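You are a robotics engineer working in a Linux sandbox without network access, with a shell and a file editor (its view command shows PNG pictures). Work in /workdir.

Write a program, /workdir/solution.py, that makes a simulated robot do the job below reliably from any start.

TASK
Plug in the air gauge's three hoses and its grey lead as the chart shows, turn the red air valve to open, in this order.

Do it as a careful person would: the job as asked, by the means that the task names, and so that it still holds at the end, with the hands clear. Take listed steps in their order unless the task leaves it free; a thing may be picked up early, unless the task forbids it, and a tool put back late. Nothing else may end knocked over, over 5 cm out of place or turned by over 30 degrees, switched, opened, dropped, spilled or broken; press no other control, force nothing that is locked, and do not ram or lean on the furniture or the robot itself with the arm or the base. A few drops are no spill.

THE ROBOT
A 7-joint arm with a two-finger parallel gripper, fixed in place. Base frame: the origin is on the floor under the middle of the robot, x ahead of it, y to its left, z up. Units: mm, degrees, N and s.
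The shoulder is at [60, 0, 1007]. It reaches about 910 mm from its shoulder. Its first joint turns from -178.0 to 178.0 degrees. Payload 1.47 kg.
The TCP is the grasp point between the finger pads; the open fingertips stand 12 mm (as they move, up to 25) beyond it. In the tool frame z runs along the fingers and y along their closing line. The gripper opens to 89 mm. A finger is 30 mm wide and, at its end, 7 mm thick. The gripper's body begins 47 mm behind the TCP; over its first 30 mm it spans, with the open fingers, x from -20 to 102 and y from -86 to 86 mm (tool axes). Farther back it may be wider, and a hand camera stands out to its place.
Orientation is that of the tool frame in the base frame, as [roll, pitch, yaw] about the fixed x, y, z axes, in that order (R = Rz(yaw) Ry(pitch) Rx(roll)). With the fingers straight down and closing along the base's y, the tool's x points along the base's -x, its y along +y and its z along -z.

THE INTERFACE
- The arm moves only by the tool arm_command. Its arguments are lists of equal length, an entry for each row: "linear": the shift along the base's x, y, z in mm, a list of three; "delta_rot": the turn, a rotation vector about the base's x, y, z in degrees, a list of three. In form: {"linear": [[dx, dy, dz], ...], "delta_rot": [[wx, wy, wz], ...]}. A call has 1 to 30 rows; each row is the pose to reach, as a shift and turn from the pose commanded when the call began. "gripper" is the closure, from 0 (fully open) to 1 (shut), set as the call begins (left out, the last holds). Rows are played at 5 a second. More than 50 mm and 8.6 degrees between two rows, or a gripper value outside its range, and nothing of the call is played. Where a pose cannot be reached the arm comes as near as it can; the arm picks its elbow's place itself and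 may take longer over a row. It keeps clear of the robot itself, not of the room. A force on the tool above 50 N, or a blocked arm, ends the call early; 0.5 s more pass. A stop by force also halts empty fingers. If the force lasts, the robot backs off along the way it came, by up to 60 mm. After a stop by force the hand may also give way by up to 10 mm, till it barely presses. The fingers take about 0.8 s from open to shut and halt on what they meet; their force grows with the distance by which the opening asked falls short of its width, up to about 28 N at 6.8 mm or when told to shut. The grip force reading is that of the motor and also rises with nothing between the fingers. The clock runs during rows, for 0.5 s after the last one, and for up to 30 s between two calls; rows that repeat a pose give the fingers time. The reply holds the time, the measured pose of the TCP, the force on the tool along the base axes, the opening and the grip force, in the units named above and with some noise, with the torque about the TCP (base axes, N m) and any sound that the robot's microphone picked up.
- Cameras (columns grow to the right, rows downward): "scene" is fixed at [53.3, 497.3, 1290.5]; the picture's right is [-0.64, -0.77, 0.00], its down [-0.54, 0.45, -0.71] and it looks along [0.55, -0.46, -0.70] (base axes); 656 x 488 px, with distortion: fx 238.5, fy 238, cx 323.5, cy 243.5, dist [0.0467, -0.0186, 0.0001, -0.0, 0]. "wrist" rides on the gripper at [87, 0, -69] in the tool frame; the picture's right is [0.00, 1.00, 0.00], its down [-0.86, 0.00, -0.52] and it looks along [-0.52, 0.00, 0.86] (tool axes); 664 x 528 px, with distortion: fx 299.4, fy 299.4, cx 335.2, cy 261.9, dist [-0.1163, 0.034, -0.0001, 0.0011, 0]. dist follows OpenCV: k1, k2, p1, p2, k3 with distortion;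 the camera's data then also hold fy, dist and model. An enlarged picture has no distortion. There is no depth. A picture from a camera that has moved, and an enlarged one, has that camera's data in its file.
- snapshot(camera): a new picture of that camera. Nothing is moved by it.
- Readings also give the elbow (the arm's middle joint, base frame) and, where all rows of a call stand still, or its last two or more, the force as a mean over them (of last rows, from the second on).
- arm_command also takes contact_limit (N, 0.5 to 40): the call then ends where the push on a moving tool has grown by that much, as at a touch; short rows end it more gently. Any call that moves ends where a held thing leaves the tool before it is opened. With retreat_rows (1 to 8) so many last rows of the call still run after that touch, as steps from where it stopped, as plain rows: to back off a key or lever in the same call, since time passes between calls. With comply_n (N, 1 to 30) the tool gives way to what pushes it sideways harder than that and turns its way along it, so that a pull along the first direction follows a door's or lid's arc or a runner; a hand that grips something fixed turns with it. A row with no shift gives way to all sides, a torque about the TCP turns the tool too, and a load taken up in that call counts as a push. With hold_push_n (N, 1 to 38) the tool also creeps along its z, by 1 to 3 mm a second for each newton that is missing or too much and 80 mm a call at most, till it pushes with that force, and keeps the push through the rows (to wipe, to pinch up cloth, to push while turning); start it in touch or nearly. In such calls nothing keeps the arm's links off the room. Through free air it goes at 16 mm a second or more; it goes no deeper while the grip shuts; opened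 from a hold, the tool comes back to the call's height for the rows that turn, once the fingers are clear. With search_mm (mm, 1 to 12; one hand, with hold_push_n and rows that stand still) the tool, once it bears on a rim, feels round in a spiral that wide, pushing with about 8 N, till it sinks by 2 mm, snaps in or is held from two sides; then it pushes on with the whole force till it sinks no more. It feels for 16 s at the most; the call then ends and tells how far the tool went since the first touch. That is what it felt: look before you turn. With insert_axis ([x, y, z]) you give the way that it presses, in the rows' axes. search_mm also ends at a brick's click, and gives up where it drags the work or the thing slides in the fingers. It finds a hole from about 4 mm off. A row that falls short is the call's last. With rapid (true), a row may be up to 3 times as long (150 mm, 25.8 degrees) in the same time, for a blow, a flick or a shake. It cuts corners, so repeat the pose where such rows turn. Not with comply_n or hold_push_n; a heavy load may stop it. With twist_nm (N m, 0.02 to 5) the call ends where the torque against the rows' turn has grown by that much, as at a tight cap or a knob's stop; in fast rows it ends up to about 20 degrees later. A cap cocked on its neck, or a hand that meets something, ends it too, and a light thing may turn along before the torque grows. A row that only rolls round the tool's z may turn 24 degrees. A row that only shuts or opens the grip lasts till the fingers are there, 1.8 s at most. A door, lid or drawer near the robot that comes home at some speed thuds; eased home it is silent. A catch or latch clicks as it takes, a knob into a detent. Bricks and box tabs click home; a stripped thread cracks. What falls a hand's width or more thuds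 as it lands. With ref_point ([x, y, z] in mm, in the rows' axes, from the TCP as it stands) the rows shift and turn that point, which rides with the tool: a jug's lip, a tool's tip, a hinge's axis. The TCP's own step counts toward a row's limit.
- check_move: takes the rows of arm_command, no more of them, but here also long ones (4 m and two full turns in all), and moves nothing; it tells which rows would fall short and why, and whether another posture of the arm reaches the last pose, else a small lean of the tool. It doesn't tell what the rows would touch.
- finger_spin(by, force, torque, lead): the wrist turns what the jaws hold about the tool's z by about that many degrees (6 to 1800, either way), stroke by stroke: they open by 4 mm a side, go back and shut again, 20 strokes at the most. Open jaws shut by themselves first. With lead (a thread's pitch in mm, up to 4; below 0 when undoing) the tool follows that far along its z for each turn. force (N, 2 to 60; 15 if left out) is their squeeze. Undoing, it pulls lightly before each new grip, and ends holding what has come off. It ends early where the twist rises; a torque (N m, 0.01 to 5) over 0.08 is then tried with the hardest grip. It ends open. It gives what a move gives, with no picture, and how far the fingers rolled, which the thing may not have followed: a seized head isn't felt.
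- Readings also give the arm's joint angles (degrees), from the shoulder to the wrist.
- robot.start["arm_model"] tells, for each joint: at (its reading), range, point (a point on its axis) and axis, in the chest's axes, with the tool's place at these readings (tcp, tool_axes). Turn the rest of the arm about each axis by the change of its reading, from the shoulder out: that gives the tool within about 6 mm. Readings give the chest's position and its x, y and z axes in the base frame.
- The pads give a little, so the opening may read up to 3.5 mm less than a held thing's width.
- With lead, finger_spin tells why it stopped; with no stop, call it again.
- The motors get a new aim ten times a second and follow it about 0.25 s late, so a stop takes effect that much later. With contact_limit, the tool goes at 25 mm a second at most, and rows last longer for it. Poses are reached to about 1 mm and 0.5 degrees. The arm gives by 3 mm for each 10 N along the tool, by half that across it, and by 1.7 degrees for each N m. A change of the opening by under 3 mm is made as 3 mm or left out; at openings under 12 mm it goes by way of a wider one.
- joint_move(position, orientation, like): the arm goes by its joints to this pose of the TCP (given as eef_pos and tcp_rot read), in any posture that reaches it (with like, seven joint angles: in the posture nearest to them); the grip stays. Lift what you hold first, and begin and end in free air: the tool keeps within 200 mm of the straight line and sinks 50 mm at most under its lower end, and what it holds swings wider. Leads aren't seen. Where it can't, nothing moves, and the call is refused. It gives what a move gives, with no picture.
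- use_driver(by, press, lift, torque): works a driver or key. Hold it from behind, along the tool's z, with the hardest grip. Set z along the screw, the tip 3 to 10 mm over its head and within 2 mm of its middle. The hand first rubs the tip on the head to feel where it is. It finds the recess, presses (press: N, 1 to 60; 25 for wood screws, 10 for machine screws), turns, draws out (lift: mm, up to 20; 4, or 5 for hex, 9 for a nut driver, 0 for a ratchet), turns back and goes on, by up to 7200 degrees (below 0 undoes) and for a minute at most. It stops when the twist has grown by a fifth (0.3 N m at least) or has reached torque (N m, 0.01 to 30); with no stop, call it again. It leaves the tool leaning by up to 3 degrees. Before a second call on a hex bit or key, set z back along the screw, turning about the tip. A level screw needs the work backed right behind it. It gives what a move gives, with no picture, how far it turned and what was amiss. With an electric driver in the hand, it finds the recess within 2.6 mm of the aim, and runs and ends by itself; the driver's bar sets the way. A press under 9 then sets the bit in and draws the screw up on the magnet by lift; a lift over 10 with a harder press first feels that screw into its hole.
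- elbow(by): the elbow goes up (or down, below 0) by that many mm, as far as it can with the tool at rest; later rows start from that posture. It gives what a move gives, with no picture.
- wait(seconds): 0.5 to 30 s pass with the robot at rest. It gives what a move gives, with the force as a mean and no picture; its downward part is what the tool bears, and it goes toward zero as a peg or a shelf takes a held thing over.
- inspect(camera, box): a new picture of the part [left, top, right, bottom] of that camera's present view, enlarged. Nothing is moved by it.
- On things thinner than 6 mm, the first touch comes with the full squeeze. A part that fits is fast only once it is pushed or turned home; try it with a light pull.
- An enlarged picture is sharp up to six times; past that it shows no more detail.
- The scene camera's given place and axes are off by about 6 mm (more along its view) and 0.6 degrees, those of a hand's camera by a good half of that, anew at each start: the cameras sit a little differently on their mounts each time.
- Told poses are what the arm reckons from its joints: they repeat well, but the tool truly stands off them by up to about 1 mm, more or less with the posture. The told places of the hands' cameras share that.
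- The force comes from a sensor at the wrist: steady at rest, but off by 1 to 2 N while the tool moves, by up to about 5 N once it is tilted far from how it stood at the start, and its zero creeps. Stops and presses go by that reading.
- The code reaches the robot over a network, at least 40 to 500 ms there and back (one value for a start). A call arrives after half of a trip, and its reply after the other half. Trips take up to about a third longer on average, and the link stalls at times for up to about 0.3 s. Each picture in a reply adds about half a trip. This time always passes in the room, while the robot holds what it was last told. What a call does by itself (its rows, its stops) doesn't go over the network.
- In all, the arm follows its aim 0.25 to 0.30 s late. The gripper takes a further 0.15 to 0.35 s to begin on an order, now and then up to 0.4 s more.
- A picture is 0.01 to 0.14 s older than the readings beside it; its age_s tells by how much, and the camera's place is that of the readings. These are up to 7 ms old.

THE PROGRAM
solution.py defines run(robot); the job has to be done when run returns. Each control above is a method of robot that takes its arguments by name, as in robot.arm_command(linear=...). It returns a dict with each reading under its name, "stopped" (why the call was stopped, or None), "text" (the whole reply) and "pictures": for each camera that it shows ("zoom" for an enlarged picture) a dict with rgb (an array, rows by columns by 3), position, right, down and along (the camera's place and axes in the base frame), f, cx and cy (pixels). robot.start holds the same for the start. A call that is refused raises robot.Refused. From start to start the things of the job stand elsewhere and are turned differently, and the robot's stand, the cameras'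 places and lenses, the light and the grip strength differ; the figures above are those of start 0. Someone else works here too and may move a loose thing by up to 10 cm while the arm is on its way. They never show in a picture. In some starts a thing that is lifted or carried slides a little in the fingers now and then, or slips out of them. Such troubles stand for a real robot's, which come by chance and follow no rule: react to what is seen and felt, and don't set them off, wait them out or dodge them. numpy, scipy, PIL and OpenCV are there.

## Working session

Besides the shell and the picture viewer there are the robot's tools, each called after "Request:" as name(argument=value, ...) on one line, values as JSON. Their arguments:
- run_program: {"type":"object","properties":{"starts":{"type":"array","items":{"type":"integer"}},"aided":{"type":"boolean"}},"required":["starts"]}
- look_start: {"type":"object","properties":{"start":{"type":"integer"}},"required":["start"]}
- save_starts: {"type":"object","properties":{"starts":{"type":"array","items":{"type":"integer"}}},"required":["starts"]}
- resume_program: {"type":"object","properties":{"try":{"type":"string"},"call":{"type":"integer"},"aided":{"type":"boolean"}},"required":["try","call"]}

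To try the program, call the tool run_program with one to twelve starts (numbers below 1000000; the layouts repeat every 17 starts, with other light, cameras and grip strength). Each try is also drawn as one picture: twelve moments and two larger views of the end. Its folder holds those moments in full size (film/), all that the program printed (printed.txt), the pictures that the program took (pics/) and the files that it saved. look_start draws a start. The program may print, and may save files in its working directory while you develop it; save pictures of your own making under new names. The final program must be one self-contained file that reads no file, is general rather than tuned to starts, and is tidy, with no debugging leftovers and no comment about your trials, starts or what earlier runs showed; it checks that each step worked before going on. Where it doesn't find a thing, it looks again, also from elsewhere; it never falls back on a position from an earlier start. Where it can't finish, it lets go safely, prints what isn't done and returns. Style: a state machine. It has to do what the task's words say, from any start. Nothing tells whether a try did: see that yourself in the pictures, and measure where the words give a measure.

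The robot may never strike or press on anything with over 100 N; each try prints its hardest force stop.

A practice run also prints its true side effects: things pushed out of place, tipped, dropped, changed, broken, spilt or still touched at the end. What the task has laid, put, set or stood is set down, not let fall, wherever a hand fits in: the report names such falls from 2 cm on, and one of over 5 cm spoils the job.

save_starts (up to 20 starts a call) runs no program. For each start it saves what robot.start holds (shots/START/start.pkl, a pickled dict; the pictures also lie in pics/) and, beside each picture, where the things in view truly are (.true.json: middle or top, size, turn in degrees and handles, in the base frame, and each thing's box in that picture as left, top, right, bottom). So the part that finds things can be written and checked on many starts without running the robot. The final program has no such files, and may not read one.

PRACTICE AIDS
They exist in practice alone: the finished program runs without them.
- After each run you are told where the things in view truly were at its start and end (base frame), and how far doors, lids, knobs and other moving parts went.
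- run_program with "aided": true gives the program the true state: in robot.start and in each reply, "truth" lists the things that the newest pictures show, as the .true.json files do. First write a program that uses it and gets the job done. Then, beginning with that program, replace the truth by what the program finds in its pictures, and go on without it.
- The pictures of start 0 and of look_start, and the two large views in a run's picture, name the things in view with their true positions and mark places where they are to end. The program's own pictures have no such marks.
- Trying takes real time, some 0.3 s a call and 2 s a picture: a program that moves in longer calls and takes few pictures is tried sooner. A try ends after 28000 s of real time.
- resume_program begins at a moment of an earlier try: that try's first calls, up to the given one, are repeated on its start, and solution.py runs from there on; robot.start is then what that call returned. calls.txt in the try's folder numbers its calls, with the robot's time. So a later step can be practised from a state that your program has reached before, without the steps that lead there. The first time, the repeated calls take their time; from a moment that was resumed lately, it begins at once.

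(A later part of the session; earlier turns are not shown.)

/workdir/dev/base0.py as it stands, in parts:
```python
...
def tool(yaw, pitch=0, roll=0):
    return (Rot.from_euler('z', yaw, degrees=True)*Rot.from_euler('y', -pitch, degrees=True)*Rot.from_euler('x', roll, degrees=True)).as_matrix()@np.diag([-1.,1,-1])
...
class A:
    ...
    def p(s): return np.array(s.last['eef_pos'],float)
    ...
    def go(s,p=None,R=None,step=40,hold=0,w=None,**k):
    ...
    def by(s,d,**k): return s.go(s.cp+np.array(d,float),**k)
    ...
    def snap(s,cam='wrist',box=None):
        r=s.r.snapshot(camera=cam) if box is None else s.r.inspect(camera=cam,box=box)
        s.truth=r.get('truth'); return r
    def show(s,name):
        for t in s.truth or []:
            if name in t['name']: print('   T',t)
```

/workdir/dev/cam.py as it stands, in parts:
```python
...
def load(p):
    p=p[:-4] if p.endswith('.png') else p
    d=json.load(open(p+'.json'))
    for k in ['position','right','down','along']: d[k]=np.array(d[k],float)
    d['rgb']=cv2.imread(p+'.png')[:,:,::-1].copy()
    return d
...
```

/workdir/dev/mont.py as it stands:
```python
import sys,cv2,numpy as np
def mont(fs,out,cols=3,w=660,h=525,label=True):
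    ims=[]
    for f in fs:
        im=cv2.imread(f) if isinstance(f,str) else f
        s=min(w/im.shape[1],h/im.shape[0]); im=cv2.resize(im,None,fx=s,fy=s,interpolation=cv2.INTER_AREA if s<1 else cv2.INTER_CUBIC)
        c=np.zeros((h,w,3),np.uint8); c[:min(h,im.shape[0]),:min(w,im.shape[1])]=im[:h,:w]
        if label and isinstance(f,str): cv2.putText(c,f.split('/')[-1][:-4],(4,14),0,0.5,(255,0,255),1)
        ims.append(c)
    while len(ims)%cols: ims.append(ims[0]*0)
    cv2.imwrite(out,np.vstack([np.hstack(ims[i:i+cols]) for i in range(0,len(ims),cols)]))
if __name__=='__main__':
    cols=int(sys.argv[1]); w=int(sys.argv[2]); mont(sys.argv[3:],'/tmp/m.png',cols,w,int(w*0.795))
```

```bash
cd /workdir; d=$(ls -d runs/* | tail -1); echo $d; sed 's/joint angles[^|]*|*//' $d/printed.txt | cut -c1-420; ls $d/pics/*.png | xargs -n1 basename | tr '\n' ' '
```

```text
runs/003_start1
go [ 330. -100.  950.] {} -> t: 2.5 | eef_pos: [329.9, -99.9, 950.0] | tcp_rot: [180.0, -0.2, -134.7] | wrist_force: [0.0, -0.3, 0.2] | torque: [0.03, 0.0, 0.0] | width: 88.8 | grasp_force: 0.1 | 
go [359.  63. 850.] {'gripper': 0.6629213483146068} -> t: 4.7 | eef_pos: [358.9, 63.1, 850.0] | tcp_rot: [-179.8, 0.0, -86.9] | wrist_force: [0.2, 0.0, 0.0] | torque: [0.0, 0.04, 0.01] | width: 29.6 | grasp_force: 0.2 | 
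wait t: 5.9 | eef_pos: [358.8, 63.1, 850.0] | tcp_rot: [-179.7, 0.0, -87.1] | wrist_force: [0.1, 0.0, 0.2] | mean force: [0.15, 0.01, 0.1] | torque: [-0.01, 0.02, 0.01] | width: 29.6 | grasp_force: 0.1 | 
wait t: 7.7 | eef_pos: [358.8, 63.1, 849.9] | tcp_rot: [-179.7, 0.0, -87.1] | wrist_force: [0.0, 0.0, 0.2] | mean force: [0.15, 0.02, 0.09] | torque: [-0.01, 0.01, 0.0] | width: 29.6 | grasp_force: 0.0 | 
go [359.  60. 790.] {} -> t: 9.1 | eef_pos: [359.4, 59.6, 790.5] | tcp_rot: [180.0, 0.1, -87.0] | wrist_force: [0.0, 0.1, 0.0] | torque: [-0.01, 0.01, 0.0] | width: 29.6 | grasp_force: 0.1 | 
go [359.  60. 755.] {'contact_limit': 4} -> t: 12.2 | eef_pos: [359.0, 59.5, 765.0] | tcp_rot: [180.0, 0.0, -87.0] | wrist_force: [0.1, 0.0, 0.1] | torque: [-0.02, 0.02, 0.0] | width: 29.6 | grasp_force: 0.0 |  stopped in row 7: the force on the tool changed by as much as was asked; the commanded pose now lies on the row's line, as far along as the tool got
wait t: 13.4 | eef_pos: [359.0, 59.5, 765.0] | tcp_rot: [180.0, 0.0, -87.0] | wrist_force: [-0.1, 0.0, 0.2] | mean force: [0.0, 0.01, 0.16] | torque: [0.0, -0.01, 0.0] | width: 29.6 | grasp_force: 0.1 | 
go [359.   59.5 765. ] {} -> t: 14.4 | eef_pos: [359.1, 59.5, 765.1] | tcp_rot: [180.0, 0.0, -87.0] | wrist_force: [0.0, 0.1, 0.1] | mean force: [0.0, 0.05, 0.11] | torque: [-0.01, 0.0, 0.0] | width: 29.6 | grasp_force: 0.1 | 
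go [359.   59.5 766.5] {} -> t: 15.5 | eef_pos: [359.1, 59.6, 766.1] | tcp_rot: [180.0, 0.0, -87.0] | wrist_force: [0.1, 0.1, -0.1] | torque: [-0.02, 0.02, 0.0] | width: 29.6 | grasp_force: 0.0 | 
go [359.   59.5 766.5] {'gripper': 1.0} -> t: 17.9 | eef_pos: [359.2, 59.6, 766.0] | tcp_rot: [180.0, 0.0, -87.0] | wrist_force: [0.0, 0.0, 0.0] | mean force: [-0.05, 0.13, 0.04] | torque: [0.0, 0.0, 0.0] | width: 16.3 | grasp_force: 28.1 | 
   T {'name': 'blue hose plug', 'centre': [359.0, 63.0, 747.0], 'size': [17.0, 14.0, 52.0], 'yaw': 3.0, 'tilt': 90, 'foot_top_z': [740.0, 755.0]}
   T {'name': 'blue hose plug', 'centre': [381.0, -405.0, 747.0], 'size': [17.0, 14.0, 52.0], 'yaw': 3.0, 'tilt': 90, 'foot_top_z': [740.0, 754.0]}
go [359.   59.5 806.5] {} -> t: 19.3 | eef_pos: [358.5, 60.3, 806.3] | tcp_rot: [-179.9, 0.1, -87.0] | wrist_force: [0.0, 0.2, -0.2] | torque: [-0.04, 0.01, 0.0] | width: 16.3 | grasp_force: 27.7 | 
   T {'name': 'blue hose plug', 'centre': [358.0, 63.0, 787.0], 'size': [17.0, 14.0, 52.0], 'yaw': 3.0, 'tilt': 90, 'foot_top_z': [780.0, 795.0]}
   T {'name': 'blue hose plug', 'centre': [381.0, -400.0, 747.0], 'size': [17.0, 14.0, 52.0], 'yaw': 3.0, 'tilt': 90, 'foot_top_z': [740.0, 754.0]}
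go [450.  25. 800.] {} -> t: 24.2 | eef_pos: [450.8, 25.5, 799.6] | tcp_rot: [179.9, 0.1, -180.0] | wrist_force: [0.0, 0.0, -0.2] | torque: [0.0, 0.0, 0.02] | width: 16.6 | grasp_force: 27.7 | 
   T {'name': 'blue hose plug', 'centre': [454.0, 25.0, 781.0], 'size': [17.0, 14.0, 52.0], 'yaw': -90.0, 'tilt': 90, 'foot_top_z': [773.0, 788.0]}
   T {'name': 'blue hose plug', 'centre': [376.0, -361.0, 747.0], 'size': [17.0, 14.0, 52.0], 'yaw': 12.0, 'tilt': 90, 'foot_top_z': [740.0, 754.0]}
go [475.   25.5 796.5] {} -> t: 26.1 | eef_pos: [475.5, 25.8, 796.3] | tcp_rot: [-180.0, 0.1, -179.9] | wrist_force: [0.1, 0.2, -0.1] | torque: [-0.04, 0.01, 0.0] | width: 16.3 | grasp_force: 27.9 | 
   T {'name': 'blue hose plug', 'centre': [478.0, 25.0, 777.0], 'size': [17.0, 14.0, 52.0], 'yaw': -90.0, 'tilt': 90, 'foot_top_z': [770.0, 785.0]}
   T {'name': 'blue hose plug', 'centre': [374.0, -358.0, 747.0], 'size': [17.0, 14.0, 52.0], 'yaw': 12.0, 'tilt': 90, 'foot_top_z': [740.0, 754.0]}
go [500.   25.5 796.5] {'contact_limit': 4} -> t: 29.0 | eef_pos: [485.9, 26.1, 796.0] | tcp_rot: [179.9, 0.1, -179.9] | wrist_force: [-0.5, 0.2, -0.5] | torque: [-0.04, 0.03, 0.02] | width: 16.3 | grasp_force: 28.0 |  stopped in row 6: the force on the tool changed by as much as was asked; the commanded pose now lies on the row's line, as far along as the tool got
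   T {'name': 'blue hose plug', 'centre': [489.0, 25.0, 777.0], 'size': [17.0, 14.0, 52.0], 'yaw': -90.0, 'tilt': 90, 'foot_top_z': [770.0, 785.0]}
   T {'name': 'blue hose plug', 'centre': [374.0, -356.0, 747.0], 'size': [17.0, 14.0, 52.0], 'yaw': 12.0, 'tilt': 90, 'foot_top_z': [740.0, 754.0]}
go [485.9  26.1 796. ] {'hold_push_n': 20, 'search_mm': 5, 'insert_axis': [1, 0, 0]} -> t: 35.5 | eef_pos: [496.9, 25.4, 799.8] | tcp_rot: [179.7, -2.3, -179.8] | wrist_force: [-0.7, 0.1, 0.1] | mean force: [-8.06, 0.64, 0.81] | torque: [-0.03, -0.02, 0.02] | width: 16.3 | grasp_force: 27.8 |  the tool went since the first touch: [10.6, -0.2, 4.3] | stopped in row 11: it sank and bears again, or is held from two side
   T {'name': 'blue hose plug', 'centre': [499.0, 25.0, 781.0], 'size': [17.0, 14.0, 52.0], 'yaw': -90.0, 'tilt': 88, 'foot_top_z': [773.0, 789.0]}
   T {'name': 'blue hose plug', 'centre': [372.0, -353.0, 747.0], 'size': [17.0, 14.0, 52.0], 'yaw': 11.0, 'tilt': 90, 'foot_top_z': [740.0, 754.0]}
wait t: 37.2 | eef_pos: [496.8, 25.4, 799.8] | tcp_rot: [179.7, -2.3, -179.8] | wrist_force: [-0.5, 0.1, -0.1] | mean force: [-0.58, 0.06, -0.09] | torque: [-0.03, -0.04, 0.01] | width: 16.3 | grasp_force: 28.2 | 
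go [493.9  25.4 799.8] {} -> t: 39.0 | eef_pos: [494.9, 25.5, 799.9] | tcp_rot: [179.7, -2.2, -179.8] | wrist_force: [2.6, -0.3, -0.7] | mean force: [2.56, -0.24, -0.86] | torque: [-0.04, -0.04, 0.01] | width: 16.3 | grasp_force: 28.1 | 
go [491.9  25.4 799.8] {} -> t: 40.6 | eef_pos: [492.8, 25.4, 800.0] | tcp_rot: [179.7, -2.3, -179.8] | wrist_force: [3.0, -0.1, -0.6] | mean force: [3.02, -0.15, -0.63] | torque: [-0.06, -0.04, 0.01] | width: 16.3 | grasp_force: 28.1 | 
   T {'name': 'blue hose plug', 'centre': [495.0, 25.0, 781.0], 'size': [17.0, 14.0, 52.0], 'yaw': -90.0, 'tilt': 88, 'foot_top_z': [773.0, 789.0]}
   T {'name': 'blue hose plug', 'centre': [372.0, -353.0, 747.0], 'size': [17.0, 14.0, 52.0], 'yaw': 11.0, 'tilt': 90, 'foot_top_z': [740.0, 754.0]}
go [491.9  25.4 799.8] {'gripper': 0.6629213483146068} -> t: 43.0 | eef_pos: [491.8, 25.2, 799.8] | tcp_rot: [179.7, -2.2, -179.8] | wrist_force: [0.0, 0.1, 0.0] | mean force: [0.65, 0.17, -0.09] | torque: [-0.01, 0.0, 0.01] | width: 30.0 | grasp_force: 0.1 | 
go [491.9  25.4 859.8] {} -> t: 44.2 | eef_pos: [491.3, 25.5, 859.1] | tcp_rot: [179.7, -2.2, -179.8] | wrist_force: [0.0, 0.5, -0.2] | torque: [-0.06, 0.01, 0.01] | width: 30.0 | grasp_force: 0.0 | 
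   T {'name': 'blue hose plug', 'centre': [495.0, 24.0, 779.0], 'size': [17.0, 14.0, 52.0], 'yaw': -89.0, 'tilt': 93, 'foot_top_z': [770.0, 787.0]}
   T {'name': 'blue hose plug', 'centre': [372.0, -353.0, 747.0], 'size': [17.0, 14.0, 52.0], 'yaw': 11.0, 'tilt': 90, 'foot_top_z': [740.0, 754.0]}
000_scene.png 000_wrist.png 007_wrist.png 008_zoom.png 014_zoom.png 017_zoom.png 019_wrist.png 020_zoom.png 023_wrist.png 024_zoom.png 026_wrist.png 027_zoom.png 029_zoom.png 033_zoom.png 038_zoom.png 041_wrist.png 042_scene.png 
```

```bash
cd /workdir/runs/003_start1/pics; python3 ../../../dev/mont.py 4 490 007_wrist.png 008_zoom.png 014_zoom.png 017_zoom.png 019_wrist.png 023_wrist.png 026_wrist.png 027_zoom.png 029_zoom.png 033_zoom.png 041_wrist.png 042_scene.png
```

```text
(no output)
```

View /tmp/m.png

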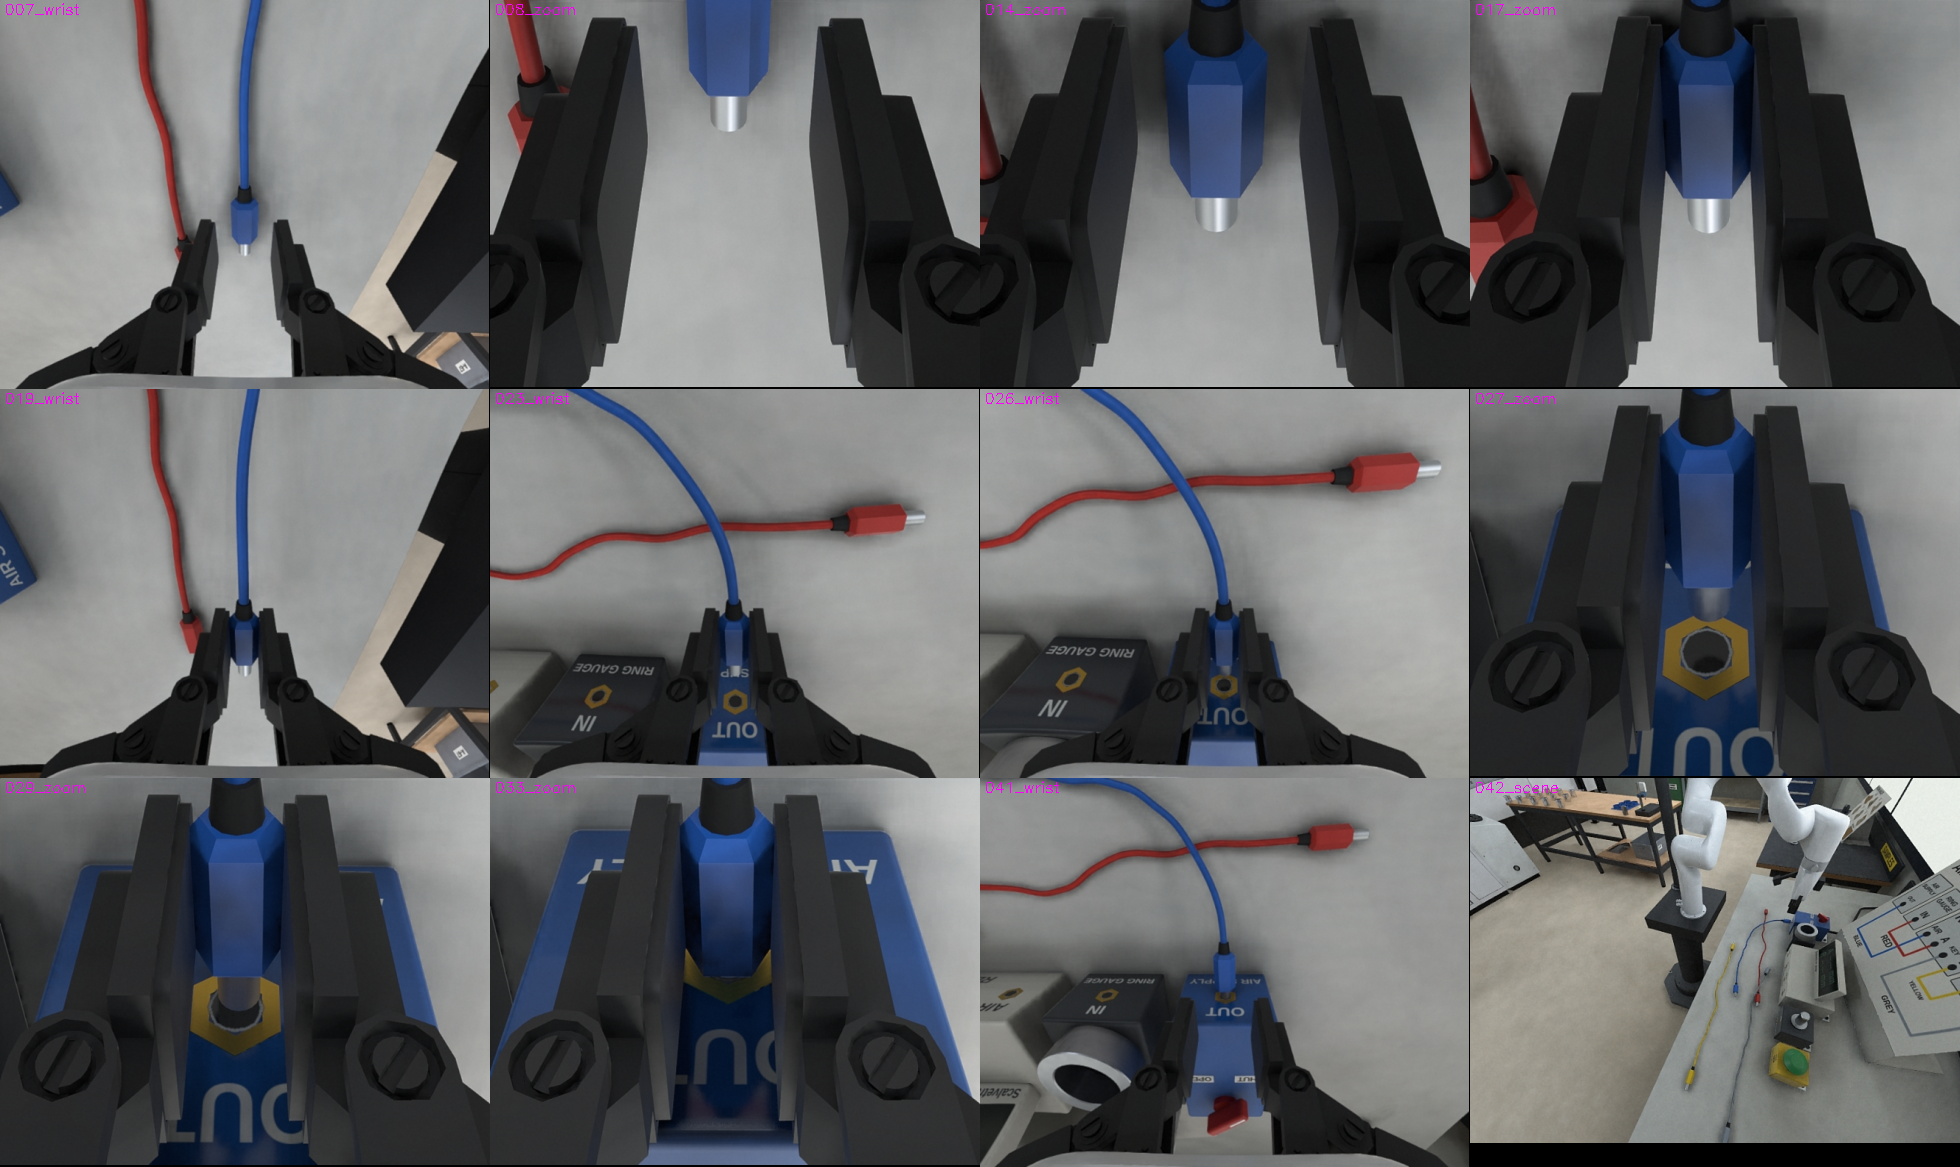

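```bash
cd /workdir; cat runs/003_start1/calls.txt | tr '\n' ';'; cat dev/base0.py > solution.py; cat >> solution.py <<'EOF'
def run(robot):
    a=A(robot)
    a.go([480,25.4,799],tool(0))
    a.go(hold=1)
    a.go([485,25.4,799],tool(0))
    for i in range(16):
        r=a.by([1,0,0],hold=2)
        if r['mean force'][0]<-26: break
    a.snap(box=[255,290,415,450]); a.show('blue hose plug')
    for i in range(12):
        r=a.by([-1,0,0],hold=2)
    a.snap(box=[255,290,415,450]); a.show('blue hose plug')
EOF
```

```text
1 2.5 s arm_command;2 4.7 s arm_command;3 5.9 s wait;4 7.7 s wait;5 9.1 s arm_command;6 9.4 s snapshot;7 9.8 s inspect;8 12.2 s arm_command;9 13.4 s wait;10 14.4 s arm_command;11 15.5 s arm_command;12 15.8 s inspect;13 17.9 s arm_command;14 18.2 s inspect;15 19.3 s arm_command;16 19.7 s snapshot;17 20.1 s inspect;18 24.2 s arm_command;19 24.5 s snapshot;20 24.9 s inspect;21 26.1 s arm_command;22 26.4 s snapshot;23 26.8 s inspect;24 29.0 s arm_command;25 29.3 s inspect;26 35.5 s arm_command;27 35.7 s inspect;28 37.2 s wait;29 39.0 s arm_command;30 40.6 s arm_command;31 40.9 s inspect;32 43.0 s arm_command;33 44.2 s arm_command;34 44.5 s snapshot;35 44.9 s snapshot;
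```

Request:
resume_program(try="runs/003_start1", call=21, aided=true)

```text
start 1: the program ran to its end; ended at 70 s after 33 calls; force stops 0; side effects: blue hose supply out is still touched; picture: runs/004_start1/film.png
truly, at the start (base frame, mm): blue hose middle [370.0, -171.0, 743.0]; blue hose plug middle [359.0, 63.0, 747.0], turned 3.0 degrees; blue hose plug middle [381.0, -405.0, 747.0], turned 3.0 degrees; red hose middle [424.0, -129.0, 743.0]; red hose plug middle [397.0, 103.0, 747.0], turned 6.0 degrees; red hose plug middle [449.0, -362.0, 747.0], turned 6.0 degrees; yellow hose middle [319.0, -400.0, 743.0]; yellow hose plug middle [309.0, -166.0, 747.0], turned 2.0 degrees; yellow hose plug middle [329.0, -634.0, 747.0], turned 2.0 degrees; grey lead middle [443.0, -470.0, 745.0]; grey lead plug middle [460.0, -239.0, 748.0], turned -12.0 degrees; grey lead plug middle [445.0, -704.0, 747.0], turned 1.0 degrees; red air valve middle [612.0, 26.0, 825.0], turned to 0.0 degrees (shut 0.0, open 90.0)
truly, at the end (base frame, mm): blue hose middle [376.0, -129.0, 751.0]; blue hose plug middle [492.0, 25.0, 780.0], turned -90.0 degrees; blue hose plug middle [373.0, -354.0, 747.0], turned 11.0 degrees; red hose middle [424.0, -129.0, 743.0]; red hose plug middle [397.0, 103.0, 747.0], turned 6.0 degrees; red hose plug middle [449.0, -362.0, 747.0], turned 6.0 degrees; yellow hose middle [319.0, -400.0, 743.0]; yellow hose plug middle [309.0, -166.0, 747.0], turned 2.0 degrees; yellow hose plug middle [329.0, -634.0, 747.0], turned 2.0 degrees; grey lead middle [443.0, -470.0, 745.0]; grey lead plug middle [460.0, -239.0, 748.0], turned -12.0 degrees; grey lead plug middle [445.0, -704.0, 747.0], turned 1.0 degrees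; red air valve middle [612.0, 26.0, 825.0], turned to 0.0 degrees (shut 0.0, open 90.0); connection chart middle [802.0, -215.0, 918.0], turned -78.0 degrees
truly, parts that move: red air valve turns from 0 (shut) to 90 (open) degrees: 0 at the start, 0 to 0 on the way, 0 at the end
torque: [-0.03, 0.07, 0.02] | width: 16.3 | grasp_force: 27.8 | joint angles: [-102.1, -40.8, 103.6, 131.6, 53.8, 51.9, 145.3]
go [495.   25.4 799. ] {} -> t: 60.8 | eef_pos: [495.1, 25.6, 798.4] | tcp_rot: [179.9, 0.1, -179.9] | wrist_force: [-0.7, 0.7, -0.4] | mean force: [-1.12, 0.73, -0.47] | torque: [-0.06, 0.05, 0.02] | width: 16.3 | grasp_force: 27.9 | joint angles: [-102.0, -40.7, 103.5, 131.7, 54.0, 51.8, 145.2]
go [494.   25.4 799. ] {} -> t: 62.2 | eef_pos: [494.4, 25.5, 798.4] | tcp_rot: [179.9, 0.2, -179.8] | wrist_force: [0.9, 1.2, -0.1] | mean force: [0.74, 1.13, -0.26] | torque: [0.0, 0.01, 0.04] | width: 16.3 | grasp_force: 28.0 | joint angles: [-101.8, -40.6, 103.4, 131.9, 54.0, 51.7, 145.1]
go [493.   25.4 799. ] {} -> t: 63.6 | eef_pos: [493.5, 25.3, 798.5] | tcp_rot: [179.9, 0.2, -179.8] | wrist_force: [1.7, 1.6, -0.2] | mean force: [1.49, 1.51, -0.53] | torque: [0.04, -0.01, 0.05] | width: 16.3 | grasp_force: 27.6 | joint angles: [-101.6, -40.5, 103.3, 132.1, 54.0, 51.6, 145.1]
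go [492.   25.4 799. ] {} -> t: 65.0 | eef_pos: [492.6, 25.3, 798.5] | tcp_rot: [179.9, 0.2, -179.8] | wrist_force: [3.1, 1.8, -0.9] | mean force: [2.96, 1.62, -1.16] | torque: [0.01, -0.04, 0.05] | width: 16.3 | grasp_force: 27.2 | joint angles: [-101.3, -40.5, 103.1, 132.3, 54.1, 51.5, 145.0]
go [491.   25.4 799. ] {} -> t: 66.4 | eef_pos: [489.0, 25.3, 798.6] | tcp_rot: [179.9, -0.1, -179.9] | wrist_force: [-2.6, 0.5, -0.9] | mean force: [-1.67, 0.55, -0.9] | torque: [-0.01, 0.08, 0.02] | width: 16.3 | grasp_force: 28.1 | joint angles: [-100.7, -40.4, 102.7, 132.8, 53.8, 51.7, 145.3]
go [490.   25.4 799. ] {} -> t: 67.8 | eef_pos: [489.0, 25.3, 798.4] | tcp_rot: [179.9, 0.0, -179.9] | wrist_force: [-2.4, 0.1, 0.2] | mean force: [-2.49, 0.13, 0.08] | torque: [-0.02, 0.06, 0.01] | width: 16.3 | grasp_force: 28.0 | joint angles: [-100.6, -40.4, 102.7, 132.9, 53.9, 51.5, 145.2]
go [489.   25.4 799. ] {} -> t: 69.2 | eef_pos: [488.8, 25.3, 798.4] | tcp_rot: [179.9, 0.1, -179.9] | wrist_force: [-0.9, 0.1, -0.1] | mean force: [-0.97, 0.11, -0.19] | torque: [-0.01, 0.02, 0.01] | width: 16.3 | grasp_force: 28.3 | joint angles: [-100.5, -40.3, 102.6, 133.0, 54.0, 51.4, 145.1]
   T {'name': 'blue hose plug', 'centre': [492.0, 25.0, 780.0], 'size': [17.0, 14.0, 52.0], 'yaw': -90.0, 'tilt': 90, 'foot_top_z': [772.0, 787.0]}
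   T {'name': 'blue hose plug', 'centre': [373.0, -354.0, 747.0], 'size': [17.0, 14.0, 52.0], 'yaw': 11.0, 'tilt': 90, 'foot_top_z': [740.0, 754.0]}
```

```bash
cd /workdir; d=$(ls -d runs/* | tail -1); echo $d; sed 's/joint angles[^|]*|*//; s/wrist_force[^|]*|//; s/grasp_force[^|]*|//' $d/printed.txt | cut -c1-300
```

```text
runs/004_start1
go [480.   25.4 799. ] {} -> t: 27.1 | eef_pos: [479.9, 25.4, 798.6] | tcp_rot: [179.9, 0.1, -179.9] |  torque: [0.02, 0.0, 0.02] | width: 16.3 |  
go [480.   25.4 799. ] {} -> t: 28.4 | eef_pos: [479.7, 25.3, 798.7] | tcp_rot: [179.9, 0.1, -179.9] |  mean force: [-0.03, -0.14, -0.24] | torque: [0.01, 0.0, 0.02] | width: 16.3 |  
go [485.   25.4 799. ] {} -> t: 29.4 | eef_pos: [484.4, 24.8, 798.6] | tcp_rot: [179.9, 0.1, -179.9] |  torque: [-0.02, 0.03, 0.0] | width: 16.3 |  
go [486.   25.4 799. ] {} -> t: 30.8 | eef_pos: [485.2, 25.3, 799.6] | tcp_rot: [179.9, 0.1, -179.9] |  mean force: [0.11, 0.21, -0.32] | torque: [-0.04, 0.0, 0.02] | width: 16.3 |  
go [487.   25.4 799. ] {} -> t: 32.2 | eef_pos: [486.1, 25.5, 799.3] | tcp_rot: [179.9, 0.1, -179.9] |  mean force: [0.0, 0.16, -0.34] | torque: [-0.03, 0.0, 0.02] | width: 16.3 |  
go [488.   25.4 799. ] {} -> t: 33.6 | eef_pos: [487.2, 25.2, 799.3] | tcp_rot: [179.9, 0.1, -179.9] |  mean force: [-0.06, 0.4, -0.34] | torque: [-0.05, 0.01, 0.01] | width: 16.3 |  
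go [489.   25.4 799. ] {} -> t: 35.0 | eef_pos: [487.7, 25.6, 798.8] | tcp_rot: [179.9, 0.0, -179.9] |  mean force: [-1.01, 0.4, -1.17] | torque: [-0.02, 0.08, 0.02] | width: 16.3 |  
go [490.   25.4 799. ] {} -> t: 36.4 | eef_pos: [488.8, 25.5, 798.7] | tcp_rot: [179.9, 0.0, -179.9] |  mean force: [-2.48, 0.8, 0.1] | torque: [0.01, 0.04, 0.03] | width: 16.3 |  
go [491.   25.4 799. ] {} -> t: 37.8 | eef_pos: [489.1, 25.3, 798.7] | tcp_rot: [179.9, 0.0, -179.8] |  mean force: [-3.59, 1.62, 0.62] | torque: [0.02, 0.06, 0.06] | width: 16.3 |  
go [492.   25.4 799. ] {} -> t: 39.2 | eef_pos: [489.8, 25.4, 798.7] | tcp_rot: [179.9, 0.0, -179.8] |  mean force: [-5.08, 1.82, 1.32] | torque: [0.0, 0.05, 0.06] | width: 16.3 |  
go [493.   25.4 799. ] {} -> t: 40.6 | eef_pos: [490.1, 25.4, 798.7] | tcp_rot: [179.8, -0.1, -179.8] |  mean force: [-5.95, 2.05, 1.73] | torque: [-0.01, 0.08, 0.06] | width: 16.3 |  
go [494.   25.4 799. ] {} -> t: 42.0 | eef_pos: [492.6, 25.4, 798.6] | tcp_rot: [179.9, 0.1, -179.9] |  mean force: [-3.77, 1.4, 0.4] | torque: [0.0, 0.03, 0.05] | width: 16.3 |  
go [495.   25.4 799. ] {} -> t: 43.4 | eef_pos: [493.6, 25.5, 798.7] | tcp_rot: [179.9, 0.0, -179.8] |  mean force: [-5.39, 1.78, 1.38] | torque: [0.02, 0.08, 0.06] | width: 16.3 |  
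go [496.   25.4 799. ] {} -> t: 44.8 | eef_pos: [493.9, 25.5, 798.8] | tcp_rot: [179.9, -0.1, -179.8] |  mean force: [-6.52, 1.75, 1.84] | torque: [0.02, 0.08, 0.06] | width: 16.3 |  
go [497.   25.4 799. ] {} -> t: 46.3 | eef_pos: [494.0, 25.6, 798.9] | tcp_rot: [179.9, -0.2, -179.9] |  mean force: [-8.36, 1.29, 2.71] | torque: [0.01, 0.09, 0.04] | width: 16.3 |  
go [498.   25.4 799. ] {} -> t: 47.7 | eef_pos: [494.1, 25.6, 798.9] | tcp_rot: [179.9, -0.2, -179.9] |  mean force: [-8.99, 1.24, 2.96] | torque: [0.02, 0.11, 0.04] | width: 16.3 |  
go [499.   25.4 799. ] {} -> t: 49.1 | eef_pos: [494.8, 25.5, 798.6] | tcp_rot: [179.8, -0.3, -179.8] |  mean force: [-11.03, 2.19, 4.11] | torque: [0.01, 0.11, 0.07] | width: 16.3 |  
go [500.   25.4 799. ] {} -> t: 50.5 | eef_pos: [495.2, 25.5, 798.7] | tcp_rot: [179.8, -0.4, -179.9] |  mean force: [-12.89, 2.14, 5.18] | torque: [-0.01, 0.14, 0.06] | width: 16.3 |  
go [501.   25.4 799. ] {} -> t: 51.9 | eef_pos: [495.3, 25.5, 798.7] | tcp_rot: [179.8, -0.5, -179.9] |  mean force: [-13.69, 2.15, 5.55] | torque: [-0.02, 0.14, 0.05] | width: 16.3 |  
   T {'name': 'blue hose plug', 'centre': [498.0, 25.0, 780.0], 'size': [17.0, 14.0, 52.0], 'yaw': -90.0, 'tilt': 90, 'foot_top_z': [773.0, 787.0]}
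   T {'name': 'blue hose plug', 'centre': [373.0, -354.0, 747.0], 'size': [17.0, 14.0, 52.0], 'yaw': 11.0, 'tilt': 90, 'foot_top_z': [740.0, 754.0]}
go [500.   25.4 799. ] {} -> t: 53.7 | eef_pos: [495.3, 25.5, 798.6] | tcp_rot: [179.8, -0.4, -179.8] |  mean force: [-11.85, 2.39, 4.55] | torque: [-0.03, 0.15, 0.06] | width: 16.3 |  
go [499.   25.4 799. ] {} -> t: 55.1 | eef_pos: [495.2, 25.6, 798.6] | tcp_rot: [179.9, -0.3, -179.9] |  mean force: [-8.86, 1.34, 2.86] | torque: [-0.04, 0.12, 0.04] | width: 16.3 |  
go [498.   25.4 799. ] {} -> t: 56.5 | eef_pos: [495.2, 25.5, 798.5] | tcp_rot: [179.9, -0.2, -179.8] |  mean force: [-7.04, 1.59, 2.02] | torque: [-0.02, 0.11, 0.05] | width: 16.3 |  
go [497.   25.4 799. ] {} -> t: 58.0 | eef_pos: [495.2, 25.5, 798.5] | tcp_rot: [179.9, -0.1, -179.8] |  mean force: [-6.86, 1.62, 1.95] | torque: [-0.02, 0.11, 0.04] | width: 16.3 |  
go [496.   25.4 799. ] {} -> t: 59.4 | eef_pos: [495.2, 25.6, 798.5] | tcp_rot: [179.9, 0.0, -179.9] |  mean force: [-3.85, 0.7, 0.34] | torque: [-0.03, 0.07, 0.02] | width: 16.3 |  
go [495.   25.4 799. ] {} -> t: 60.8 | eef_pos: [495.1, 25.6, 798.4] | tcp_rot: [179.9, 0.1, -179.9] |  mean force: [-1.12, 0.73, -0.47] | torque: [-0.06, 0.05, 0.02] | width: 16.3 |  
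go [494.   25.4 799. ] {} -> t: 62.2 | eef_pos: [494.4, 25.5, 798.4] | tcp_rot: [179.9, 0.2, -179.8] |  mean force: [0.74, 1.13, -0.26] | torque: [0.0, 0.01, 0.04] | width: 16.3 |  
go [493.   25.4 799. ] {} -> t: 63.6 | eef_pos: [493.5, 25.3, 798.5] | tcp_rot: [179.9, 0.2, -179.8] |  mean force: [1.49, 1.51, -0.53] | torque: [0.04, -0.01, 0.05] | width: 16.3 |  
go [492.   25.4 799. ] {} -> t: 65.0 | eef_pos: [492.6, 25.3, 798.5] | tcp_rot: [179.9, 0.2, -179.8] |  mean force: [2.96, 1.62, -1.16] | torque: [0.01, -0.04, 0.05] | width: 16.3 |  
go [491.   25.4 799. ] {} -> t: 66.4 | eef_pos: [489.0, 25.3, 798.6] | tcp_rot: [179.9, -0.1, -179.9] |  mean force: [-1.67, 0.55, -0.9] | torque: [-0.01, 0.08, 0.02] | width: 16.3 |  
go [490.   25.4 799. ] {} -> t: 67.8 | eef_pos: [489.0, 25.3, 798.4] | tcp_rot: [179.9, 0.0, -179.9] |  mean force: [-2.49, 0.13, 0.08] | torque: [-0.02, 0.06, 0.01] | width: 16.3 |  
go [489.   25.4 799. ] {} -> t: 69.2 | eef_pos: [488.8, 25.3, 798.4] | tcp_rot: [179.9, 0.1, -179.9] |  mean force: [-0.97, 0.11, -0.19] | torque: [-0.01, 0.02, 0.01] | width: 16.3 |  
   T {'name': 'blue hose plug', 'centre': [492.0, 25.0, 780.0], 'size': [17.0, 14.0, 52.0], 'yaw': -90.0, 'tilt': 90, 'foot_top_z': [772.0, 787.0]}
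   T {'name': 'blue hose plug', 'centre': [373.0, -354.0, 747.0], 'size': [17.0, 14.0, 52.0], 'yaw': 11.0, 'tilt': 90, 'foot_top_z': [740.0, 754.0]}
```

```bash
cd /workdir; cat dev/base0.py > solution.py; cat >> solution.py <<'EOF'
def run(robot):
    a=A(robot)
    a.go([480,25.4,799],tool(0))
    a.go([496,25.4,799],step=3,hold=2)
    for i in range(12):
        r=a.by([2,0,0],hold=2)
        if r['mean force'][0]<-32: break
    a.snap(box=[255,290,415,450]); a.show('blue hose plug')
    a.go(a.p-[1,0,0],hold=2)
    for i in range(5):
        r=a.by([-1.5,0,0],hold=2)
    a.snap(box=[255,290,415,450]); a.show('blue hose plug')
EOF
```

```text
(no output)
```

Request:
resume_program(try="runs/003_start1", call=21, aided=true)

```text
start 1: the program ran to its end; ended at 52 s after 19 calls; force stops 0; side effects: blue hose supply out is still touched; picture: runs/005_start1/film.png
truly, at the start (base frame, mm): blue hose middle [370.0, -171.0, 743.0]; blue hose plug middle [359.0, 63.0, 747.0], turned 3.0 degrees; blue hose plug middle [381.0, -405.0, 747.0], turned 3.0 degrees; red hose middle [424.0, -129.0, 743.0]; red hose plug middle [397.0, 103.0, 747.0], turned 6.0 degrees; red hose plug middle [449.0, -362.0, 747.0], turned 6.0 degrees; yellow hose middle [319.0, -400.0, 743.0]; yellow hose plug middle [309.0, -166.0, 747.0], turned 2.0 degrees; yellow hose plug middle [329.0, -634.0, 747.0], turned 2.0 degrees; grey lead middle [443.0, -470.0, 745.0]; grey lead plug middle [460.0, -239.0, 748.0], turned -12.0 degrees; grey lead plug middle [445.0, -704.0, 747.0], turned 1.0 degrees; red air valve middle [612.0, 26.0, 825.0], turned to 0.0 degrees (shut 0.0, open 90.0)
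truly, at the end (base frame, mm): blue hose middle [377.0, -127.0, 751.0]; blue hose plug middle [494.0, 25.0, 780.0], turned -90.0 degrees; blue hose plug middle [373.0, -353.0, 747.0], turned 11.0 degrees; red hose middle [424.0, -129.0, 743.0]; red hose plug middle [397.0, 103.0, 747.0], turned 6.0 degrees; red hose plug middle [449.0, -362.0, 747.0], turned 6.0 degrees; yellow hose middle [319.0, -400.0, 743.0]; yellow hose plug middle [309.0, -166.0, 747.0], turned 2.0 degrees; yellow hose plug middle [329.0, -634.0, 747.0], turned 2.0 degrees; grey lead middle [443.0, -470.0, 745.0]; grey lead plug middle [460.0, -239.0, 748.0], turned -12.0 degrees; grey lead plug middle [445.0, -704.0, 747.0], turned 1.0 degrees; red air valve middle [612.0, 26.0, 825.0], turned to 0.0 degrees (shut 0.0, open 90.0); connection chart middle [802.0, -215.0, 918.0], turned -78.0 degrees
truly, parts that move: red air valve turns from 0 (shut) to 90 (open) degrees: 0 at the start, 0 to 0 on the way, 0 at the end
e: [-0.11, -0.48, 0.05] | width: 16.3 | grasp_force: 27.3 | joint angles: [-103.6, -41.3, 104.5, 130.2, 53.8, 52.6, 145.5]
   T {'name': 'blue hose plug', 'centre': [503.0, 25.0, 780.0], 'size': [17.0, 14.0, 52.0], 'yaw': -90.0, 'tilt': 90, 'foot_top_z': [773.0, 787.0]}
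   T {'name': 'blue hose plug', 'centre': [373.0, -353.0, 747.0], 'size': [17.0, 14.0, 52.0], 'yaw': 11.0, 'tilt': 90, 'foot_top_z': [740.0, 754.0]}
go [498.7  25.6 798.7] {} -> t: 44.1 | eef_pos: [499.6, 25.6, 798.6] | tcp_rot: [179.9, 0.2, -179.8] | wrist_force: [2.5, 0.9, -0.9] | mean force: [1.4, 0.65, -0.91] | torque: [-0.02, -0.01, 0.02] | width: 16.3 | grasp_force: 27.8 | joint angles: [-102.8, -41.2, 104.0, 130.8, 54.1, 52.1, 145.2]
go [497.2  25.6 798.7] {} -> t: 45.5 | eef_pos: [499.5, 25.6, 798.5] | tcp_rot: [180.0, 0.4, -179.9] | wrist_force: [5.7, -0.4, -2.5] | mean force: [5.68, -0.37, -2.39] | torque: [-0.03, -0.03, 0.0] | width: 16.3 | grasp_force: 28.2 | joint angles: [-102.6, -41.2, 104.0, 131.0, 54.3, 51.8, 145.2]
go [495.7  25.6 798.7] {} -> t: 46.9 | eef_pos: [499.1, 25.6, 798.4] | tcp_rot: [180.0, 0.5, -179.9] | wrist_force: [9.0, -0.1, -4.0] | mean force: [9.05, -0.05, -3.92] | torque: [-0.01, -0.06, 0.0] | width: 16.3 | grasp_force: 28.4 | joint angles: [-102.4, -41.1, 103.8, 131.2, 54.4, 51.6, 145.0]
go [494.2  25.6 798.7] {} -> t: 48.3 | eef_pos: [497.5, 25.8, 798.5] | tcp_rot: [180.0, 0.5, -179.9] | wrist_force: [9.0, -0.6, -4.1] | mean force: [9.04, -0.54, -4.13] | torque: [-0.02, -0.04, 0.0] | width: 16.3 | grasp_force: 28.3 | joint angles: [-102.0, -41.0, 103.6, 131.6, 54.4, 51.5, 145.1]
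go [492.7  25.6 798.7] {} -> t: 49.7 | eef_pos: [492.7, 25.6, 798.7] | tcp_rot: [179.9, 0.3, -179.9] | wrist_force: [2.8, 0.5, -0.4] | mean force: [3.49, 0.45, -0.84] | torque: [-0.03, -0.01, 0.02] | width: 16.3 | grasp_force: 27.7 | joint angles: [-101.2, -40.7, 103.0, 132.3, 54.2, 51.6, 145.1]
go [491.2  25.6 798.7] {} -> t: 51.2 | eef_pos: [491.1, 25.6, 798.4] | tcp_rot: [-180.0, 0.2, -179.9] | wrist_force: [3.0, 0.0, -0.9] | mean force: [3.02, -0.06, -0.9] | torque: [-0.03, 0.01, 0.0] | width: 16.3 | grasp_force: 28.2 | joint angles: [-100.9, -40.6, 102.8, 132.6, 54.2, 51.5, 145.1]
   T {'name': 'blue hose plug', 'centre': [494.0, 25.0, 780.0], 'size': [17.0, 14.0, 52.0], 'yaw': -90.0, 'tilt': 91, 'foot_top_z': [772.0, 787.0]}
   T {'name': 'blue hose plug', 'centre': [373.0, -353.0, 747.0], 'size': [17.0, 14.0, 52.0], 'yaw': 11.0, 'tilt': 90, 'foot_top_z': [740.0, 754.0]}
```

```bash
cd /workdir; d=$(ls -d runs/* | tail -1); echo $d; sed 's/joint angles[^|]*|*//; s/wrist_force[^|]*|//; s/grasp_force[^|]*|//; s/torque[^|]*|//' $d/printed.txt | cut -c1-250
```

```text
runs/005_start1
go [480.   25.4 799. ] {} -> t: 27.1 | eef_pos: [480.0, 25.6, 799.5] | tcp_rot: [179.9, 0.1, -179.9] |   width: 16.3 |  
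go [496.   25.4 799. ] {} -> t: 29.5 | eef_pos: [493.8, 25.5, 798.6] | tcp_rot: [179.9, -0.1, -179.8] |  mean force: [-5.77, 1.07, 2.56] |  width: 16.3 |  
go [498.   25.4 799. ] {} -> t: 30.9 | eef_pos: [494.3, 25.6, 798.8] | tcp_rot: [179.9, -0.2, -179.9] |  mean force: [-9.27, 0.41, 4.22] |  width: 16.3 |  
go [500.   25.4 799. ] {} -> t: 32.3 | eef_pos: [495.1, 25.4, 798.8] | tcp_rot: [179.8, -0.4, -179.9] |  mean force: [-12.24, 1.12, 5.86] |  width: 16.3 |  
go [502.   25.4 799. ] {} -> t: 33.7 | eef_pos: [495.6, 25.5, 798.8] | tcp_rot: [179.8, -0.5, -179.9] |  mean force: [-14.63, 1.07, 7.07] |  width: 16.3 |  
go [504.   25.4 799. ] {} -> t: 35.1 | eef_pos: [499.6, 25.6, 798.7] | tcp_rot: [179.9, -0.2, -179.9] |  mean force: [-12.17, 1.47, 5.33] |  width: 16.3 |   heard: snap
go [506.   25.4 799. ] {} -> t: 36.6 | eef_pos: [499.6, 25.6, 798.7] | tcp_rot: [179.9, -0.2, -180.0] |  mean force: [-15.87, 1.56, 7.2] |  width: 16.3 |  
go [508.   25.4 799. ] {} -> t: 38.0 | eef_pos: [499.6, 25.6, 798.7] | tcp_rot: [179.8, -0.2, -180.0] |  mean force: [-19.84, 2.74, 8.96] |  width: 16.3 |  
go [510.   25.4 799. ] {} -> t: 39.4 | eef_pos: [499.7, 25.6, 798.7] | tcp_rot: [179.8, -0.2, -180.0] |  mean force: [-25.63, 3.7, 11.58] |  width: 16.3 |  
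go [512.   25.4 799. ] {} -> t: 40.8 | eef_pos: [499.7, 25.6, 798.7] | tcp_rot: [179.8, -0.2, -180.0] |  mean force: [-30.5, 3.18, 13.6] |  width: 16.3 |  
go [514.   25.4 799. ] {} -> t: 42.2 | eef_pos: [499.7, 25.6, 798.7] | tcp_rot: [179.8, -0.2, -180.0] |  mean force: [-36.41, 4.13, 16.26] |  width: 16.3 |  
   T {'name': 'blue hose plug', 'centre': [503.0, 25.0, 780.0], 'size': [17.0, 14.0, 52.0], 'yaw': -90.0, 'tilt': 90, 'foot_top_z': [773.0, 787.0]}
   T {'name': 'blue hose plug', 'centre': [373.0, -353.0, 747.0], 'size': [17.0, 14.0, 52.0], 'yaw': 11.0, 'tilt': 90, 'foot_top_z': [740.0, 754.0]}
go [498.7  25.6 798.7] {} -> t: 44.1 | eef_pos: [499.6, 25.6, 798.6] | tcp_rot: [179.9, 0.2, -179.8] |  mean force: [1.4, 0.65, -0.91] |  width: 16.3 |  
go [497.2  25.6 798.7] {} -> t: 45.5 | eef_pos: [499.5, 25.6, 798.5] | tcp_rot: [180.0, 0.4, -179.9] |  mean force: [5.68, -0.37, -2.39] |  width: 16.3 |  
go [495.7  25.6 798.7] {} -> t: 46.9 | eef_pos: [499.1, 25.6, 798.4] | tcp_rot: [180.0, 0.5, -179.9] |  mean force: [9.05, -0.05, -3.92] |  width: 16.3 |  
go [494.2  25.6 798.7] {} -> t: 48.3 | eef_pos: [497.5, 25.8, 798.5] | tcp_rot: [180.0, 0.5, -179.9] |  mean force: [9.04, -0.54, -4.13] |  width: 16.3 |  
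go [492.7  25.6 798.7] {} -> t: 49.7 | eef_pos: [492.7, 25.6, 798.7] | tcp_rot: [179.9, 0.3, -179.9] |  mean force: [3.49, 0.45, -0.84] |  width: 16.3 |  
go [491.2  25.6 798.7] {} -> t: 51.2 | eef_pos: [491.1, 25.6, 798.4] | tcp_rot: [-180.0, 0.2, -179.9] |  mean force: [3.02, -0.06, -0.9] |  width: 16.3 |  
   T {'name': 'blue hose plug', 'centre': [494.0, 25.0, 780.0], 'size': [17.0, 14.0, 52.0], 'yaw': -90.0, 'tilt': 91, 'foot_top_z': [772.0, 787.0]}
   T {'name': 'blue hose plug', 'centre': [373.0, -353.0, 747.0], 'size': [17.0, 14.0, 52.0], 'yaw': 11.0, 'tilt': 90, 'foot_top_z': [740.0, 754.0]}
```

```bash
cd /workdir
python3 - <<'EOF'
import pickle,json,numpy as np
s=pickle.load(open('shots/1/start.pkl','rb'))['pictures']['scene']; print({k:v for k,v in s.items() if k!='rgb'})
H={}
for i in range(17):
    th={}
    for c in ['scene','wrist']:
        for t in json.load(open(f'shots/{i}/pics/000_{c}.true.json'))['things']: th[(t['name'],tuple(t['centre']))]=t
    v=[t for t in th.values() if 'valve' in t['name']][0]['pivot']
    h=0 if v[1]<100 else 90 if v[0]<100 else 45
    f=np.array([np.cos(np.radians(h)),np.sin(np.radians(h))]); r=np.array([f[1],-f[0]])
    fw=round((np.array(v[:2])@f-98-15)/50)*50+15; s0=round(np.array(v[:2])@r/25)*25
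    o=f*fw+r*s0; H[i]=(h,o.round(2).tolist())
    sd=lambda p:(int((np.array(p[:2])-o)@r),int(-(np.array(p[:2])-o)@f))
    print(i,h,fw,s0,'sh',sd([60,0]),' '.join(f"{k[0][0]}{sd(k[1])}" for k in th if 'plug' in k[0]).replace(', ',','))
json.dump(H,open('dev/frames.json','w'))
EOF
cat >> dev/base0.py <<'EOF'
def tf(yaw,pitch=0,roll=0):
    return (Rot.from_euler('z', yaw, degrees=True)*Rot.from_euler('x', roll, degrees=True)*Rot.from_euler('y', -pitch, degrees=True)).as_matrix()@np.diag([1.,-1,-1])
def eul(R): return Rot.from_matrix(R).as_euler('xyz',degrees=True).tolist()
EOF
```

```text
{'position': array([ 398.8, -646.7, 1289.9]), 'right': array([0.9375, 0.348 , 0.    ]), 'down': array([ 0.2769, -0.7462, -0.6054]), 'along': array([-0.2106,  0.5676, -0.7959]), 'f': 238.5, 'cx': 323.5, 'cy': 243.5, 'fy': 238.0, 'dist': array([ 0.0467, -0.0186,  0.0001, -0.    ,  0.    ]), 'model': 'radial', 'age_s': 0.04}
0 45 565 -25 sh (67, 522) b(-165,225) b(295,149) r(-9,77) r(457,60) y(258,188) y(725,157) g(113,90) g(581,94)
1 0 515 -25 sh (25, 455) b(-38,156) b(430,134) r(-78,118) r(387,66) y(191,206) y(659,186) g(264,55) g(729,70)
2 0 515 -25 sh (25, 455) b(-114,151) b(354,160) r(-110,70) r(358,90) y(117,235) y(583,188) g(229,124) g(696,154)
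3 45 565 -25 sh (67, 522) b(-15,141) b(452,128) r(-152,77) r(310,14) y(232,183) y(700,210) g(266,106) g(725,15)
4 90 515 25 sh (35, 515) b(-159,207) b(304,146) r(-39,60) r(428,70) y(127,115) y(593,129) g(254,44) g(701,147)
5 45 615 -25 sh (67, 572) b(-131,220) b(331,147) r(-158,100) r(307,70) y(133,112) y(589,215) g(223,113) g(689,156)
6 90 565 25 sh (35, 565) b(-42,34) b(424,12) r(-181,103) r(285,67) y(273,178) y(742,158) g(197,103) g(656,4)
7 45 565 -25 sh (67, 522) b(-28,137) b(440,132) r(-127,33) r(340,47) y(273,208) y(740,174) g(232,113) g(681,-19)
8 90 515 75 sh (-14, 515) b(-188,103) b(278,144) r(-153,-8) r(302,100) y(235,198) y(702,155) g(78,105) g(544,56)
9 90 565 25 sh (35, 565) b(-23,171) b(443,140) r(-244,-21) r(212,76) y(322,31) y(780,136) g(113,83) g(581,108)
10 90 515 25 sh (35, 515) b(-44,125) b(420,178) r(-159,80) r(305,27) y(245,54) y(692,172) g(114,178) g(570,75)
11 0 515 -25 sh (25, 455) b(-201,20) b(267,31) r(-20,46) r(448,60) y(262,178) y(728,140) g(203,98) g(670,69)
12 90 515 75 sh (-14, 515) b(-54,69) b(404,157) r(-198,14) r(267,64) y(283,196) y(746,126) g(100,101) g(565,115)
13 90 565 25 sh (35, 565) b(-173,96) b(293,133) r(-52,37) r(414,35) y(251,11) y(708,113) g(136,219) g(592,106)
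14 90 515 75 sh (-14, 515) b(-121,100) b(341,159) r(-40,88) r(428,69) y(152,227) y(620,195) g(131,126) g(599,153)
15 90 515 75 sh (-14, 515) b(-45,189) b(422,179) r(-141,129) r(312,13) y(180,115) y(630,2) g(176,32) g(639,90)
16 0 515 -25 sh (25, 455) b(-70,150) b(398,148) r(-33,94) r(431,32) y(262,82) g(129,115) g(597,119)
```

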